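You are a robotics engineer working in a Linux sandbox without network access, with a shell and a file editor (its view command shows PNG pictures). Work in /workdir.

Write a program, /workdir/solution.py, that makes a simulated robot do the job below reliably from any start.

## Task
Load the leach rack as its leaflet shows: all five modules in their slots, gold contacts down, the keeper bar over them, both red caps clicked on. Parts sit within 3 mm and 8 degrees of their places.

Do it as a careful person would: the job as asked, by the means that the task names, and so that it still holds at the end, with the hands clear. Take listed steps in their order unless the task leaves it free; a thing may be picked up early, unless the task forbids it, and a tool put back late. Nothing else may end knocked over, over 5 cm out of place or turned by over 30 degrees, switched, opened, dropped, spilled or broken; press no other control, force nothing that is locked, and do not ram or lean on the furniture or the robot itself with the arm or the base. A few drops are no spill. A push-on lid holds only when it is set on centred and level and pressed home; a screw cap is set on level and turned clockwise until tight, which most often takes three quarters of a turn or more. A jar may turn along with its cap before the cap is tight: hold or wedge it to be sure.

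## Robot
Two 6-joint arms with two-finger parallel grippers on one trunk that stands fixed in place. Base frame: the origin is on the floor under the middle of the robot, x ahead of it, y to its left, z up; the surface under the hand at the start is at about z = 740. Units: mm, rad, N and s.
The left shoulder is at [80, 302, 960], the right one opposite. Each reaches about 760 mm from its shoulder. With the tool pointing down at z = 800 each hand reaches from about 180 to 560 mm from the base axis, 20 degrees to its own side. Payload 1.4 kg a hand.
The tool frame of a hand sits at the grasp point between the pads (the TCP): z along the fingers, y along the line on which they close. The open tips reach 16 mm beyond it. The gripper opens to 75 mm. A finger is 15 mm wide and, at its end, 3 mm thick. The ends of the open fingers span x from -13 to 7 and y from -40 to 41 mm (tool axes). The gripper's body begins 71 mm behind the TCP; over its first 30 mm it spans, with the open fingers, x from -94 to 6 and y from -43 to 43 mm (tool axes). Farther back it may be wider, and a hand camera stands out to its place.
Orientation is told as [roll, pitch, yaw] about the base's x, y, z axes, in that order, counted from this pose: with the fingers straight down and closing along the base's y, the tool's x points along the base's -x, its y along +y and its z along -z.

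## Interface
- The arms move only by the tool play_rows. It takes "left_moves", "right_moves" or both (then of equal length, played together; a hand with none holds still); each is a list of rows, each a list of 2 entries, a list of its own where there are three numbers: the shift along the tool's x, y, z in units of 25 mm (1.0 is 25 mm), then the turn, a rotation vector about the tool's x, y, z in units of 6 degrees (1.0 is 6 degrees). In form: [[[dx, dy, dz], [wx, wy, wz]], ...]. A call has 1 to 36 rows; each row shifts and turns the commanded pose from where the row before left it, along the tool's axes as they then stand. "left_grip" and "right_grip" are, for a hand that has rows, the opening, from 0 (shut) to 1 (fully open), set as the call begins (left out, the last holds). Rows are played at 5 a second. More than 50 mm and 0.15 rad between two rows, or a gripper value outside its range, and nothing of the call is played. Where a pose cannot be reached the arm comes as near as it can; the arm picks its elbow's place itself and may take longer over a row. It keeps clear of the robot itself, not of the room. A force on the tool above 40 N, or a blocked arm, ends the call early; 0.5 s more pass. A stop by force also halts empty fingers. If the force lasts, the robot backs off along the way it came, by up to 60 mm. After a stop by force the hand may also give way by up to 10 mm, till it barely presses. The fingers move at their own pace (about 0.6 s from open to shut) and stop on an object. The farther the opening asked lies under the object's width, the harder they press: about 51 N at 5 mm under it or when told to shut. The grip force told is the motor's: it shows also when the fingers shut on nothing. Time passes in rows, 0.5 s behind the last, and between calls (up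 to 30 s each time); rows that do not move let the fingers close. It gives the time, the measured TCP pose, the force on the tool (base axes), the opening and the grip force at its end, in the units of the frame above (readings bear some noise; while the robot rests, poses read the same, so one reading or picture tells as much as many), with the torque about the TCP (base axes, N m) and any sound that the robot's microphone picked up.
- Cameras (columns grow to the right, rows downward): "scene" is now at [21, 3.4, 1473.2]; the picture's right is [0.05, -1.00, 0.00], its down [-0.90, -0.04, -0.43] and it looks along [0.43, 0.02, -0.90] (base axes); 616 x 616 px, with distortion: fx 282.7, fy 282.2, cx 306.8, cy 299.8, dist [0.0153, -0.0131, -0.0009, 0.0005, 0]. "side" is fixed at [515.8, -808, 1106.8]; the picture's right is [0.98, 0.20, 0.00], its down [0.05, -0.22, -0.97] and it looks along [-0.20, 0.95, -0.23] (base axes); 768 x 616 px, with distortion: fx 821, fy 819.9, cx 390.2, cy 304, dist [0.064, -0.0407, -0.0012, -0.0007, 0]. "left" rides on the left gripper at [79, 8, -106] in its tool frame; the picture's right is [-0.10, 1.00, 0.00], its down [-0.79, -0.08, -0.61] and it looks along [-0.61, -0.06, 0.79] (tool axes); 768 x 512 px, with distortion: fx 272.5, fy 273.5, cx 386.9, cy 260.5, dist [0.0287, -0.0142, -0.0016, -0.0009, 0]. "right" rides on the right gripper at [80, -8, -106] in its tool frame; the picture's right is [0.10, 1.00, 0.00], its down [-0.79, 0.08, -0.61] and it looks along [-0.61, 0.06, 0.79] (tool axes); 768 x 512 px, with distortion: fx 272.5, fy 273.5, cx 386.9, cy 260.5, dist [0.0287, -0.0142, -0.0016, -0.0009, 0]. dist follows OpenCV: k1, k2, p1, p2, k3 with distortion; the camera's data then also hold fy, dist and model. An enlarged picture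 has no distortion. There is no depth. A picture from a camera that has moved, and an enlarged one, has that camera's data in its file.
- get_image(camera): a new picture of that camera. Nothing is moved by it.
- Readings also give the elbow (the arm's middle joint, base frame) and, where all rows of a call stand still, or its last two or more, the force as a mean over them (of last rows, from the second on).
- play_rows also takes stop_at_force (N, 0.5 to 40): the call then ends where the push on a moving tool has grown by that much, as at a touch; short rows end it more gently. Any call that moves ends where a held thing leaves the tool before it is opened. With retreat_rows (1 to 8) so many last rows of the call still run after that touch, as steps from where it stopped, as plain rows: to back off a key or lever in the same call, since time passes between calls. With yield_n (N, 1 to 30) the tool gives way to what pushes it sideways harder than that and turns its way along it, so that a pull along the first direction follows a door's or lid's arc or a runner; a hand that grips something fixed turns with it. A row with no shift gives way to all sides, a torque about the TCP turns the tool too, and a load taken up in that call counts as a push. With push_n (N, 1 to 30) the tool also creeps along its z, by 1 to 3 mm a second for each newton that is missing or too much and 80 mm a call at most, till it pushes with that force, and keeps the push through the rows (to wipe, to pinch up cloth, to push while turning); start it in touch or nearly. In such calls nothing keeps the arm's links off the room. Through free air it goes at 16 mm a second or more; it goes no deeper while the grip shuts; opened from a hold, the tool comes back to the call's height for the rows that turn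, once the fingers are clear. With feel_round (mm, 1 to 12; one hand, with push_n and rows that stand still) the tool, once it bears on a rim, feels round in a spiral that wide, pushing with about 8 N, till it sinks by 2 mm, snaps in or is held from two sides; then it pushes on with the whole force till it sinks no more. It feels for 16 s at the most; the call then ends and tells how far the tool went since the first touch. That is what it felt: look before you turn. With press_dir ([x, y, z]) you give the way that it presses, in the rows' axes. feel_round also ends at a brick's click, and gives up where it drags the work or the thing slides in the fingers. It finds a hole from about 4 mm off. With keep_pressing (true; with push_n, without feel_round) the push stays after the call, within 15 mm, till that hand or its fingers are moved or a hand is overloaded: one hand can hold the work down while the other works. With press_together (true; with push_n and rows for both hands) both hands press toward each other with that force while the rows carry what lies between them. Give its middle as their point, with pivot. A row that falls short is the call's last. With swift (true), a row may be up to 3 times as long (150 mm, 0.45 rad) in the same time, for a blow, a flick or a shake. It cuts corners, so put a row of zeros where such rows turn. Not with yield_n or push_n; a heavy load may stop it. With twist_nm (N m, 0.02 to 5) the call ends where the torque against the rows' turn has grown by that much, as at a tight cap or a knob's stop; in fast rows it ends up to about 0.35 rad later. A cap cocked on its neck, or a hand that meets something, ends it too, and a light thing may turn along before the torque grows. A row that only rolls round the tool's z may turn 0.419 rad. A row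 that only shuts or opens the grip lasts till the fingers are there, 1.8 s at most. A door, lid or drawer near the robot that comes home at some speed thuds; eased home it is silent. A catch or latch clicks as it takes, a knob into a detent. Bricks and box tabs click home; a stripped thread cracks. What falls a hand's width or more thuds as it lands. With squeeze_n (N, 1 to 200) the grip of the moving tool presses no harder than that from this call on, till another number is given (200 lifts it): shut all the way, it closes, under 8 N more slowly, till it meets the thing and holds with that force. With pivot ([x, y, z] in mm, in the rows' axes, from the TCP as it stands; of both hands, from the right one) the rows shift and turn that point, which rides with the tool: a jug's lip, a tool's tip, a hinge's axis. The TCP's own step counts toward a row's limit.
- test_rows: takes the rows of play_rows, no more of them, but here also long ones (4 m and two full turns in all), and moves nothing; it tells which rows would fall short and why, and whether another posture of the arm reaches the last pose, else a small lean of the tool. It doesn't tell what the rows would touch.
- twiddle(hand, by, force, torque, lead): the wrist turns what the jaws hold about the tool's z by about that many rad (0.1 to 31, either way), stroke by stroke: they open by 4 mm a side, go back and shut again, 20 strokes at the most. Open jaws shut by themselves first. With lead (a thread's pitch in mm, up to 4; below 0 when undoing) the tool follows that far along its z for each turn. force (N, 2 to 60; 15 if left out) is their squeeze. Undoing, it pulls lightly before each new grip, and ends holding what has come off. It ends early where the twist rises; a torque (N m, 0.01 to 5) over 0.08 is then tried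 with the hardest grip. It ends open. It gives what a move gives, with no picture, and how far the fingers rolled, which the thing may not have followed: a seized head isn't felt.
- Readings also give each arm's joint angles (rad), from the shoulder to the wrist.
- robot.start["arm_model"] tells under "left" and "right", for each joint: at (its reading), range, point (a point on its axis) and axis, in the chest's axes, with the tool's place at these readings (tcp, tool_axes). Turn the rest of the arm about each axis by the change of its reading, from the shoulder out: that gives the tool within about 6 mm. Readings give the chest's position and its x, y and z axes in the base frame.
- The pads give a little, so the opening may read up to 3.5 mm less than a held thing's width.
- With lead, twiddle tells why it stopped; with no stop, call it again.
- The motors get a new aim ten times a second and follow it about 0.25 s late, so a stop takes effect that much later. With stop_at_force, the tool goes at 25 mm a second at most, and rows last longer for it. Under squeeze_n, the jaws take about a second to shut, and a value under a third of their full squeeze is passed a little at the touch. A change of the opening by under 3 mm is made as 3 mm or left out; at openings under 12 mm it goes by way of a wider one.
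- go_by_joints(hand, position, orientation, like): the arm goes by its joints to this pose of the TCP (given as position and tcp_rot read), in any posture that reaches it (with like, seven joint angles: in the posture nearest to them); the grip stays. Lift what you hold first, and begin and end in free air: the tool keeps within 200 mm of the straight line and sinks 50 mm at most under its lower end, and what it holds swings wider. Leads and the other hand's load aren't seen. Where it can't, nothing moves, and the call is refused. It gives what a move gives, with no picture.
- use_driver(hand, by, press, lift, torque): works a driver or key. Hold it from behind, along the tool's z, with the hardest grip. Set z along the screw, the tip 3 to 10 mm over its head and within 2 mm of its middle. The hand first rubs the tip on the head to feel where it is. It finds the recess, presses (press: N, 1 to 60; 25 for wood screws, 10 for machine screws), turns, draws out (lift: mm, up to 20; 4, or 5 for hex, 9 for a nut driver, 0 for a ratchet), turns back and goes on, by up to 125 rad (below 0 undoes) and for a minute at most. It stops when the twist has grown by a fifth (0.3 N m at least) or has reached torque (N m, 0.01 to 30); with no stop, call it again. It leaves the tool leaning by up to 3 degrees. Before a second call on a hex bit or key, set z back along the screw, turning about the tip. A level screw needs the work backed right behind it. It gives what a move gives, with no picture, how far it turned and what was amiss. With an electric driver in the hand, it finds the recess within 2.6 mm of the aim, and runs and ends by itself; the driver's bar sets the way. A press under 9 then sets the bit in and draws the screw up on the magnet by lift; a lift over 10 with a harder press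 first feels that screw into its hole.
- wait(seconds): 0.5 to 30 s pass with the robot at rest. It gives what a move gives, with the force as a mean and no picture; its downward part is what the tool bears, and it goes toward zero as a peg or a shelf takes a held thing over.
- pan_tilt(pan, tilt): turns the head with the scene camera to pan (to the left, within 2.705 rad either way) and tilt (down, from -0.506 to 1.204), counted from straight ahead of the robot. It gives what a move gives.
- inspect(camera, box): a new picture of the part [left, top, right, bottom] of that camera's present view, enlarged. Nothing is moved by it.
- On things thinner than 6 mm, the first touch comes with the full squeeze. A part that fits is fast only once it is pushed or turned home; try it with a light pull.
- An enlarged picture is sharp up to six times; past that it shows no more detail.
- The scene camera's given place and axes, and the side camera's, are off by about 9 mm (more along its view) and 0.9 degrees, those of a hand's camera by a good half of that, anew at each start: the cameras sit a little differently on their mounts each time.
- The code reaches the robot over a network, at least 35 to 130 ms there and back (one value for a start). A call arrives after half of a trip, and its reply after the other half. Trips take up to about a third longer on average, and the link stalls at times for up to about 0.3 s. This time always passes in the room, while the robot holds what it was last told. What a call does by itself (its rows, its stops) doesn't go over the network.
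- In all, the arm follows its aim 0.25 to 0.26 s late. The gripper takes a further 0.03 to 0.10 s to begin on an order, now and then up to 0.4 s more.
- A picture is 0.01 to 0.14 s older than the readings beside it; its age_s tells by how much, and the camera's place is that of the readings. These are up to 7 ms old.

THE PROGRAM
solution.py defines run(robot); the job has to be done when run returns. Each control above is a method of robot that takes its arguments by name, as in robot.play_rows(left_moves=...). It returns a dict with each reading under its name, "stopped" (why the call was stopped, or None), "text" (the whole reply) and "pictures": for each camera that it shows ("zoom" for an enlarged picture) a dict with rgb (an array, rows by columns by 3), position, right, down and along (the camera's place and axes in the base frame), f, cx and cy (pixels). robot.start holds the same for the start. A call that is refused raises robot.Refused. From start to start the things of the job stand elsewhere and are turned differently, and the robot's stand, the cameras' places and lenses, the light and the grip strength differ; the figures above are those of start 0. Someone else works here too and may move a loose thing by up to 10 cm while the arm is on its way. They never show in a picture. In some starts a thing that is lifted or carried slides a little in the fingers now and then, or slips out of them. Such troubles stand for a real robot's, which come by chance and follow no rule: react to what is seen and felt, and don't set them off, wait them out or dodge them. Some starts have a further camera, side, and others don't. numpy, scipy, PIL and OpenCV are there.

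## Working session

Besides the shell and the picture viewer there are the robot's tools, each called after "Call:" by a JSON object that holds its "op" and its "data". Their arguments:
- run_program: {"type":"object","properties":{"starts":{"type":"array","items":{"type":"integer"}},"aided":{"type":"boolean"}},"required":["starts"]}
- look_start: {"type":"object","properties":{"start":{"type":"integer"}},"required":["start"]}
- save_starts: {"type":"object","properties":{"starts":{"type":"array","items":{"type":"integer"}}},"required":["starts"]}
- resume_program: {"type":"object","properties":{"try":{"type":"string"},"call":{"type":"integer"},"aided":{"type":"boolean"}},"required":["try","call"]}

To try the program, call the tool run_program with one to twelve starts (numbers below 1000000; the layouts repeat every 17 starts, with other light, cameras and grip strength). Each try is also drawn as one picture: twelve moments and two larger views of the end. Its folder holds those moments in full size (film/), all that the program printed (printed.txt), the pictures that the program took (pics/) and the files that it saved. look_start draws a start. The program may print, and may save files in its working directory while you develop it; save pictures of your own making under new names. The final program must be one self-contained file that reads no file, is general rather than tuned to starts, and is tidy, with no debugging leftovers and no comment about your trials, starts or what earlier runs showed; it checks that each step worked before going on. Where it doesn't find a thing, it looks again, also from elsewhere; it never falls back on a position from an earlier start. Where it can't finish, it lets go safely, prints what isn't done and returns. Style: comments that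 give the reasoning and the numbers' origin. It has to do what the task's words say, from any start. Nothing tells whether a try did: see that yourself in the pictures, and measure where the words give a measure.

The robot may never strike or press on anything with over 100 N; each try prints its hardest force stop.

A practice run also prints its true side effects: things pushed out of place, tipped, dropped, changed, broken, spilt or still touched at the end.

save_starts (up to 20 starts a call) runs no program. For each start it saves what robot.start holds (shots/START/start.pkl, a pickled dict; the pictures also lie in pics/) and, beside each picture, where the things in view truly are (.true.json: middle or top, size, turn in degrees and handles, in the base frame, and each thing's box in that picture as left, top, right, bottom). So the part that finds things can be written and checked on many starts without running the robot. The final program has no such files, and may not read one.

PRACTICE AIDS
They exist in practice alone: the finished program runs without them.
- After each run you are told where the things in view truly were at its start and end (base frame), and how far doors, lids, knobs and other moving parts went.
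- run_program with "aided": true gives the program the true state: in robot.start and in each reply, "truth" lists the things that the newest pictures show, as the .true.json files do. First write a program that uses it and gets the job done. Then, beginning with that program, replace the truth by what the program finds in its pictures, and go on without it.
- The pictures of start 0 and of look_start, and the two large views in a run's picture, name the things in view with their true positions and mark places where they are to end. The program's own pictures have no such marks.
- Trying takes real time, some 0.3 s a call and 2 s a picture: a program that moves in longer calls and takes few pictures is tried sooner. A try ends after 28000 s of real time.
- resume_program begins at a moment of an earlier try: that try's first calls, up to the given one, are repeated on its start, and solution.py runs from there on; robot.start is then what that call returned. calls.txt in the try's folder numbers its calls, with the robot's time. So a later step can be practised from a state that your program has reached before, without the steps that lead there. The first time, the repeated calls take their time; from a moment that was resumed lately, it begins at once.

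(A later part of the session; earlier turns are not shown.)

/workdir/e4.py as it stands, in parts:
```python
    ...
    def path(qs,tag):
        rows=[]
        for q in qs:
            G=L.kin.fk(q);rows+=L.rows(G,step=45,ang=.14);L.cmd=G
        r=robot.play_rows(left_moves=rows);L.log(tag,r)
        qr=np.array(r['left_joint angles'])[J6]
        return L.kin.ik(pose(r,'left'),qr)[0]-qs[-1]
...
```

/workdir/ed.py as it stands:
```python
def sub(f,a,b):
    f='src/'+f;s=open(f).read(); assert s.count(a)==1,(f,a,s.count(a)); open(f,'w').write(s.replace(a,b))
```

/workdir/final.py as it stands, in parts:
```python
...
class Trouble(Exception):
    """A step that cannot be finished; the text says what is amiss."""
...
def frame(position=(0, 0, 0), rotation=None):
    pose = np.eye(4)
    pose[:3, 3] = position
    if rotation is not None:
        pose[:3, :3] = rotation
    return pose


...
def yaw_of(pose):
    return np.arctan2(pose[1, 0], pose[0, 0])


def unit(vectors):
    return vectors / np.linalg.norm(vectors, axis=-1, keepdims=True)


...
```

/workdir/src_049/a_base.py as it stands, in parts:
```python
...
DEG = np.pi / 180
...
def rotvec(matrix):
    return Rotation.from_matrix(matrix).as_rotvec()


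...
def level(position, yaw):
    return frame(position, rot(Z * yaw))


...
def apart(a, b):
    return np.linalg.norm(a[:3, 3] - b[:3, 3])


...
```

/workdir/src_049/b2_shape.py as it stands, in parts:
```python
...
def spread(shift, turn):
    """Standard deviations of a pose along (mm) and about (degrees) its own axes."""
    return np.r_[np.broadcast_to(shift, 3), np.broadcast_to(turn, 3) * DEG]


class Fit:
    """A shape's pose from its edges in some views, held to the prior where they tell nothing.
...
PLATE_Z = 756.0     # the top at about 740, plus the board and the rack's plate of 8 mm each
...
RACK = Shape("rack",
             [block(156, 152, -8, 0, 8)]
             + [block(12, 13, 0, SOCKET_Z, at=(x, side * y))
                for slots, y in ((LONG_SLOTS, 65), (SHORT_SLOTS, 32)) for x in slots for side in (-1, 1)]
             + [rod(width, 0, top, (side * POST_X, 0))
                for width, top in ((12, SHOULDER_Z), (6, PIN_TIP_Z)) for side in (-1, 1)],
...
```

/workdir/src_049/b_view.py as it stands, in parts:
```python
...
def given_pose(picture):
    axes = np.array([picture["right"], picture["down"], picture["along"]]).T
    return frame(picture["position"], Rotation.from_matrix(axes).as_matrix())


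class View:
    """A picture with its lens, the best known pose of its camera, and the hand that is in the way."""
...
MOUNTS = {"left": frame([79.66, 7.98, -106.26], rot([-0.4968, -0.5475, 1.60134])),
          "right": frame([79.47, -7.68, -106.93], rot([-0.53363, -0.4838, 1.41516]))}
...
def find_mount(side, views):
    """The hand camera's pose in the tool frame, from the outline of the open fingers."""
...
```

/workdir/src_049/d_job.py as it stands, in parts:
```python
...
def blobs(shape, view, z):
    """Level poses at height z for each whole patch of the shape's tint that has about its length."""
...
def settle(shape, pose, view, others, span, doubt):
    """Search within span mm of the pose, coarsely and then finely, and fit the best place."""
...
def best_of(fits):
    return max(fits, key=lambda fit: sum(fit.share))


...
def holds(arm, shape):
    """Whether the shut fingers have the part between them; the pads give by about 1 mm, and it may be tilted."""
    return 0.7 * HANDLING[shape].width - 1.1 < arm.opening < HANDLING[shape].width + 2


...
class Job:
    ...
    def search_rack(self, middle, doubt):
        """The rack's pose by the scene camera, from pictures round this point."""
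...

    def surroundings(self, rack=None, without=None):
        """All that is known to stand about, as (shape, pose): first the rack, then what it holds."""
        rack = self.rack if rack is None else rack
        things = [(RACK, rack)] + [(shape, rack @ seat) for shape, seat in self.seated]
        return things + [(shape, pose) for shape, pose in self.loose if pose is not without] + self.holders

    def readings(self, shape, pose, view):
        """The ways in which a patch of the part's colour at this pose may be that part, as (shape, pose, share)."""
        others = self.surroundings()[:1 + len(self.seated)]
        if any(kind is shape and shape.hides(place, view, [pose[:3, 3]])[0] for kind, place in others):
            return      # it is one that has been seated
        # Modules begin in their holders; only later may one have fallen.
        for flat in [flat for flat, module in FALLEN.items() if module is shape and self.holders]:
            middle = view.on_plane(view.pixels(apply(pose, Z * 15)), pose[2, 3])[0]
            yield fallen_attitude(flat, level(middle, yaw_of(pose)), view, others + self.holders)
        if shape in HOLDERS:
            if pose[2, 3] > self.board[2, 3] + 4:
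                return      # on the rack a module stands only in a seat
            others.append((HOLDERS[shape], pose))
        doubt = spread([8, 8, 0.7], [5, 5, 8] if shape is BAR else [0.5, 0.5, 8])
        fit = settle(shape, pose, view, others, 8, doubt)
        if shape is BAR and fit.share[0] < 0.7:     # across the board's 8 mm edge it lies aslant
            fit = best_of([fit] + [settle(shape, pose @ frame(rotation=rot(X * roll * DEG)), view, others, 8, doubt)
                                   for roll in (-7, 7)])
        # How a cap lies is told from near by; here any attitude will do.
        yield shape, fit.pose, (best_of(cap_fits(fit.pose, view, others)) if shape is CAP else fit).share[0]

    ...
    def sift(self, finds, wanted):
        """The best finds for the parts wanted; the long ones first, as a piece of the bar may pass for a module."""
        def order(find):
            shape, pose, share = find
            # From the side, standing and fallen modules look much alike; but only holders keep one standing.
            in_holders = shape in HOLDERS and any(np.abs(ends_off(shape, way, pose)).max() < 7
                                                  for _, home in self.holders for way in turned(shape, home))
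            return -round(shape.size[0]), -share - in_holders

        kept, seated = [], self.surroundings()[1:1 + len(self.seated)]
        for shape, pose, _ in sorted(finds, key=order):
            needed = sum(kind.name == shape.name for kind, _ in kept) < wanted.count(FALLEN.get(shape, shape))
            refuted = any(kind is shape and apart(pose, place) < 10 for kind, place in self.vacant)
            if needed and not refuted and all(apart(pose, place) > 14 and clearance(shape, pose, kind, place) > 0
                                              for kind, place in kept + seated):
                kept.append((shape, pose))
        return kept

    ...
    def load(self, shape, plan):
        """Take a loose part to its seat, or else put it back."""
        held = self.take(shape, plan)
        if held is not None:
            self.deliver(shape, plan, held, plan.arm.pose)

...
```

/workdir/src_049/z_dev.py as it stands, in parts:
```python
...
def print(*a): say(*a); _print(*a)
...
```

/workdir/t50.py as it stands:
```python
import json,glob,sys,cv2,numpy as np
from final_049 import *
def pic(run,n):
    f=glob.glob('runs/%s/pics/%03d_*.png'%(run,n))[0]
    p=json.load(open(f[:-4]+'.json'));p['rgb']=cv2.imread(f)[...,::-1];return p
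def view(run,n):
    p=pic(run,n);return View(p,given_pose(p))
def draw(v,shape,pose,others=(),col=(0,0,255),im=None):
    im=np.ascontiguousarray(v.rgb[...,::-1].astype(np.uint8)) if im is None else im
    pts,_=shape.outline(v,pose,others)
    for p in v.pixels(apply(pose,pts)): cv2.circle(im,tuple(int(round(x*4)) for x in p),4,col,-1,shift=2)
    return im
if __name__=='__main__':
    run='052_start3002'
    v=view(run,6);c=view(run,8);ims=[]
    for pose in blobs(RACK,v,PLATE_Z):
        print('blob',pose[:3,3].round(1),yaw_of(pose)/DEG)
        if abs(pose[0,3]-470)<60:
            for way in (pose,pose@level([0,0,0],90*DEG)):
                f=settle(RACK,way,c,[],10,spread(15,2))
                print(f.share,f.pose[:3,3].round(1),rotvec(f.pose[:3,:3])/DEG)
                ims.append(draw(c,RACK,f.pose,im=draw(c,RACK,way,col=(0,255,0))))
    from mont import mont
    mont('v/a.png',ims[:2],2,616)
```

View /workdir/v/a.png

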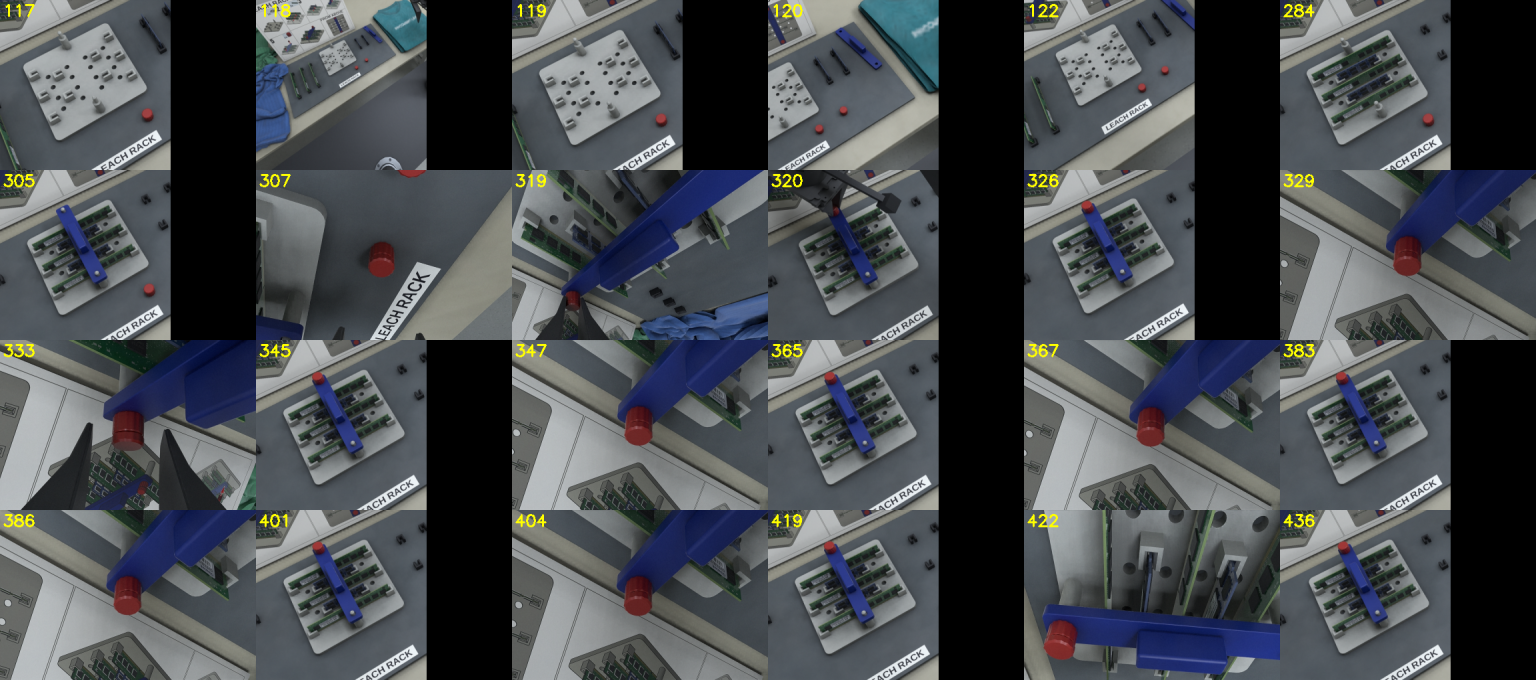

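```bash
cd /workdir && cat > t52.py <<'EOF'
from t50 import *
import os,pickle
from multiprocessing import Pool
run='052_start3002'
if len(sys.argv)>1:
    for n in range(74,79):
        v=view(run,n)
        for pose in blobs(RACK,v,PLATE_Z):
            if np.linalg.norm(pose[:3,3]-[470,-30,756])<70 and v.focal[0]<1500:
                c=view(run,79)
                f=best_of(settle(RACK,way,c,[],10,spread(15,2)) for way in (pose,pose@level([0,0,0],90*DEG)))
                print(n,'as run',round(f.share[0],2),f.pose[:3,3].round(1),(rotvec(f.pose[:3,:3])/DEG).round(2))
                for _ in range(3): f=Fit(RACK,f.pose,spread(15,2),[c],reaches=(6,3,3,1.5,.8,.8))
                print(n,'refit ',round(f.share[0],2),f.pose[:3,3].round(1),(rotvec(f.pose[:3,:3])/DEG).round(2))
res=pickle.load(open('scale.pkl','rb'))
E=np.array([r[2] for r in res if r[1]>0.7]);print('max lateral',np.sort(np.abs(E[:,:2]).ravel())[-6:])
def one(r):
    out=[]
    for side in ('left','right'):
        fs=sorted(glob.glob('runs/%s/pics/*_%s.png'%(r,side)))[1:7]
        ns=[int(os.path.basename(f).split('_')[0]) for f in fs];ns=[n for n in ns if n<ns[0]+20]
        vs=[view(r,n) for n in ns]
        m=find_mount(side,vs);m1=find_mount(side,vs[:1])
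        out.append((r,side,(m[:3,3]-MOUNTS[side][:3,3]).round(1),round(apart(m,m1),1)))
    return out
with Pool(2) as p: M=sum(p.map(one,[r[0] for r in res if r[1]>0.7]),[])
S=np.array([m[2] for m in M]);print(S.std(0),np.abs(S).max(0))
for m in sorted(M,key=lambda m:-np.abs(m[2]).max())[:6]: print(m)
print(sorted([m[3] for m in M])[-6:])
EOF
time python t52.py 1
```

```text
77 as run 0.75 [463.8 -26.7 786.7] [-0.37 -2.56  0.95]
77 refit  1.0 [452.6 -26.  804.5] [-0.51 -0.28  0.8 ]
77 as run 0.71 [464.8 -26.2 785. ] [ 1.96 -2.62  2.62]
77 refit  1.0 [452.6 -26.  804.5] [-0.51 -0.28  0.8 ]
max lateral [21.2 21.5 21.7 22.3 23.5 24. ]
[4.59244205 3.15656945 5.37460632] [13.8  9.8 16.6]
('052_start3010', 'right', array([-7.9,  0.6, 16.6]), np.float64(0.0))
('050_start1089', 'left', array([13.8,  0.4, -6.1]), np.float64(0.3))
('034_start664', 'right', array([13. ,  2.2, -2.4]), np.float64(0.1))
('052_start3008', 'left', array([  5.5,  -0.2, -12.9]), np.float64(0.1))
('042_start940', 'right', array([  4.1,  -6.6, -12.8]), np.float64(0.2))
('031_start422', 'left', array([  5.8,  -1.6, -12.6]), np.float64(0.2))
[np.float64(0.5), np.float64(0.5), np.float64(0.6), np.float64(0.6), np.float64(0.7), np.float64(0.7)]
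real	2m3.666s
user	3m32.773s
sys	0m24.300s
```

```bash
cd /workdir && grep -n "def search_rack" -A16 src/d_job.py && grep -n "search_rack(" src/d_job.py && grep -n "arange(-18" src/*.py && cat ed.py
```

```text
219:    def search_rack(self, middle, doubt):
220-        """The rack's pose by the scene camera, from pictures round this point."""
221-        for x, y in itertools.product((0, -130, 130), (0, 200, -200)):
222-            view = self.head.picture(square(middle + [x, y, 0], 220))
223-            for pose in blobs(RACK, view, middle[2]):
224-                close = self.head.picture(square(pose[:3, 3], 110))
225-                fit = best_of(settle(RACK, way, close, self.surroundings(way)[1:1 + len(self.seated)], 10, doubt)
226-                              for way in (pose, pose @ level([0, 0, 0], 90 * DEG)))
227-                if fit.share[0] > 0.7:
228-                    return max(turned(RACK, fit.pose), key=lambda pose: pose[0, 0])
229-        raise Trouble("the rack is not to be seen")
230-
231-    def viewpoint(self, arm, point, yaws, leans, distance):
232-        """The first of these tool poses in reach from which the hand camera has a free view of the point."""
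233-        for yaw, lean in itertools.product(yaws, leans):
234-            turn = pointing_down(arm.sign * yaw * DEG, lean * DEG)
235-            # The view is free from the picture's top down to the fingertips, 33 degrees off the tool's z.
219:    def search_rack(self, middle, doubt):
248:        by_head = self.search_rack(ahead, spread(15, 2))
435:            self.rack, self.drawn = self.search_rack(self.rack[:3, 3], STANDING * 3), 0
src/b_view.py:120:    shifts = np.array(list(itertools.product(np.arange(-18, 18.1, 1.5), repeat=3)))
def sub(f,a,b):
    f='src/'+f;s=open(f).read(); assert s.count(a)==1,(f,a,s.count(a)); open(f,'w').write(s.replace(a,b))
```

```bash
cd /workdir && python - <<'EOF'
from ed import sub
sub('d_job.py','''    def search_rack(self, middle, doubt):
        """The rack's pose by the scene camera, from pictures round this point."""
''','''    def search_rack(self, middle, doubt, nearer=(0,)):
        """The rack's pose by the scene camera, from pictures round this point; it may seem so many mm nearer."""
''')
sub('d_job.py','''                fit = best_of(settle(RACK, way, close, self.surroundings(way)[1:1 + len(self.seated)], 10, doubt)
                              for way in (pose, pose @ level([0, 0, 0], 90 * DEG)))
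''','''                starts = [level(pose[:3, 3] + step * unit(close.eye - pose[:3, 3]), yaw_of(pose) + turn * DEG)
                          for step in nearer for turn in (0, 90)]
                fit = best_of(settle(RACK, start, close, self.contents(start), 10, doubt) for start in starts)
                # A second fit, from the first one's result, is free of the pull toward the start.
                fit = Fit(RACK, fit.pose, doubt, [close], self.contents(fit.pose))
''')
sub('d_job.py','''        by_head = self.search_rack(ahead, spread(15, 2))
        # The scene camera errs most along its view, so the table's height is the better guess there.
''','''        # The scene camera errs most along its view. A fit takes up 25 mm of that, so it is started at
        # several distances, and the table's height is the better guess for the true one.
        by_head = self.search_rack(ahead, spread(15, 2), range(-90, 91, 30))
''')
sub('d_job.py','''    def surroundings(self, rack=None, without=None):
        """All that is known to stand about, as (shape, pose): first the rack, then what it holds."""
        rack = self.rack if rack is None else rack
        things = [(RACK, rack)] + [(shape, rack @ seat) for shape, seat in self.seated]
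        return things + [(shape, pose) for shape, pose in self.loose if pose is not without] + self.holders
''','''    def contents(self, rack):
        return [(shape, rack @ seat) for shape, seat in self.seated]

    def surroundings(self, rack=None, without=None):
        """All that is known to stand about, as (shape, pose), the rack first."""
        rack = self.rack if rack is None else rack
        loose = [(shape, pose) for shape, pose in self.loose if pose is not without]
        return [(RACK, rack), *self.contents(rack), *loose, *self.holders]
''')
sub('d_job.py','others = self.surroundings()[:1 + len(self.seated)]','others = [(RACK, self.rack), *self.contents(self.rack)]')
sub('d_job.py','kept, seated = [], self.surroundings()[1:1 + len(self.seated)]','kept, seated = [], self.contents(self.rack)')
sub('b_view.py','np.arange(-18, 18.1, 1.5)','np.arange(-25.5, 26, 1.5)')
EOF
sh final.sh; grep -n "1 + len(self.seated)" final.py
cat > t53.py <<'EOF'
import t50, pickle, time, sys, os, glob
from t50 import pic
import final as F, final_049 as O, numpy as np
from multiprocessing import Pool
res=[r for r in pickle.load(open('scale.pkl','rb')) if r[1]>0.7]
class Head:
    def __init__(s,run,n0,n1,dz): s.run,s.n0,s.n1,s.dz,s.k=run,n0,n1,dz,0
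    def picture(s,points):
        n=s.n0+1+s.k if s.k==0 else s.n1; s.k+=1
        if s.k>4: raise F.Trouble('x')
        p=pic(s.run,n);return F.View(p,F.given_pose(p)@F.frame([0,0,s.dz]))
def one(a):
    (run,share,e,f,(n0,n1)),total=a
    dz=total-e[2]           # so that the whole error along the view is total
    j=F.Job.__new__(F.Job);j.seated=[];j.head=Head(run,n0,n1,dz);t=time.time()
    try: p=j.search_rack(np.array([470,0,756.]),F.spread(15,2),range(-90,91,30))
    except F.Trouble: return run,total,None
    c=F.given_pose(pic(run,n1))@F.frame([0,0,dz])
    RK=t51RK[int(run.split('start')[1])%17]
    e2=(p[:3,3]-[*RK,756.5])@c[:3,:3]
    return run,total,round(e2[2]-total,1),round(np.arccos(p[2,2])/F.DEG,1),round(time.time()-t,1)
t51RK={0:(420,70),1:(520,-80),2:(470,-30),3:(570,20),4:(470,20),5:(520,-80),6:(420,-80),7:(420,-80),8:(470,70),9:(470,20),10:(470,-30),11:(520,-30),12:(470,70),13:(420,-30),14:(470,-130),15:(470,70),16:(420,20)}
rng=np.random.default_rng(0)
jobs=[(r,float(rng.uniform(-100,100))) for r in res]
with Pool(2) as p: out=p.map(one,jobs)
print('missed',[o for o in out if o[2] is None])
ok=[o for o in out if o[2] is not None]
print(len(ok),'dz err',np.percentile([o[2] for o in ok],[0,5,50,95,100]),'tilt',np.percentile([o[3] for o in ok],[50,95,100]),'time',np.percentile([o[4] for o in ok],[50,100]))
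def mnt(r):
    out=[]
    for side in ('left','right'):
        fs=sorted(glob.glob('runs/%s/pics/*_%s.png'%(r,side)))[1:2]
        vs=[t50.view(r,int(os.path.basename(f).split('_')[0])) for f in fs];t=time.time()
        a=F.find_mount(side,vs);t=time.time()-t
        out.append((round(F.apart(a,O.find_mount(side,vs)),2),r,side,round(t,2)))
    return out
with Pool(2) as p: M=sum(p.map(mnt,[r[0] for r in res]),[])
print(sorted(M)[-5:])
EOF
time python t53.py
```

```text
missed []
203 dz err [-0.5 -0.2  0.   0.3  0.6] tilt [0.6 1.2 1.7] time [1. 2.]
[(np.float64(0.0), '052_start3010', 'right', 0.91), (np.float64(0.0), '052_start3012', 'left', 0.69), (np.float64(0.0), '052_start3012', 'right', 0.87), (np.float64(0.0), '052_start3017', 'left', 0.69), (np.float64(0.0), '052_start3017', 'right', 0.85)]
real	5m35.324s
user	8m49.196s
sys	1m55.633s
```

```bash
cd /workdir && python - <<'EOF'
from ed import sub
sub('d_job.py','''        # The scene camera errs most along its view. A fit takes up 25 mm of that, so it is started at
        # several distances, and the table's height is the better guess for the true one.
''','''        # The scene camera errs most along its view. A fit draws in from 3 mm at the rack's rim, which
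        # is 30 mm of distance, so it starts from several; the table's height then tells the true one.
''')
EOF
sh final.sh && awk 'length>120' final.py; python unused.py; cp final.py solution.py; cp final.py final_053.py; rm -rf src_053; cp -r src src_053; diff final_049.py final.py; md5sum solution.py
```

```text
{'run': 1659, '__init__': 966, '_': 1197}
213c213
<     shifts = np.array(list(itertools.product(np.arange(-18, 18.1, 1.5), repeat=3)))
---
>     shifts = np.array(list(itertools.product(np.arange(-25.5, 26, 1.5), repeat=3)))
994,995c994,995
<     def search_rack(self, middle, doubt):
<         """The rack's pose by the scene camera, from pictures round this point."""
---
>     def search_rack(self, middle, doubt, nearer=(0,)):
>         """The rack's pose by the scene camera, from pictures round this point; it may seem so many mm nearer."""
1000,1001c1000,1004
<                 fit = best_of(settle(RACK, way, close, self.surroundings(way)[1:1 + len(self.seated)], 10, doubt)
<                               for way in (pose, pose @ level([0, 0, 0], 90 * DEG)))
---
>                 starts = [level(pose[:3, 3] + step * unit(close.eye - pose[:3, 3]), yaw_of(pose) + turn * DEG)
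>                           for step in nearer for turn in (0, 90)]
>                 fit = best_of(settle(RACK, start, close, self.contents(start), 10, doubt) for start in starts)
>                 # A second fit, from the first one's result, is free of the pull toward the start.
>                 fit = Fit(RACK, fit.pose, doubt, [close], self.contents(fit.pose))
1023,1024c1026,1028
<         by_head = self.search_rack(ahead, spread(15, 2))
<         # The scene camera errs most along its view, so the table's height is the better guess there.
---
>         # The scene camera errs most along its view. A fit draws in from 3 mm at the rack's rim, which
>         # is 30 mm of distance, so it starts from several; the table's height then tells the true one.
>         by_head = self.search_rack(ahead, spread(15, 2), range(-90, 91, 30))
1104a1109,1111
>     def contents(self, rack):
>         return [(shape, rack @ seat) for shape, seat in self.seated]
> 
1106c1113
<         """All that is known to stand about, as (shape, pose): first the rack, then what it holds."""
---
>         """All that is known to stand about, as (shape, pose), the rack first."""
1108,1109c1115,1116
<         things = [(RACK, rack)] + [(shape, rack @ seat) for shape, seat in self.seated]
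<         return things + [(shape, pose) for shape, pose in self.loose if pose is not without] + self.holders
---
>         loose = [(shape, pose) for shape, pose in self.loose if pose is not without]
>         return [(RACK, rack), *self.contents(rack), *loose, *self.holders]
1113c1120
<         others = self.surroundings()[:1 + len(self.seated)]
---
>         others = [(RACK, self.rack), *self.contents(self.rack)]
1156c1163
<         kept, seated = [], self.surroundings()[1:1 + len(self.seated)]
---
>         kept, seated = [], self.contents(self.rack)
6274618eb9693b5d7d41b401e22e6d70  solution.py
```

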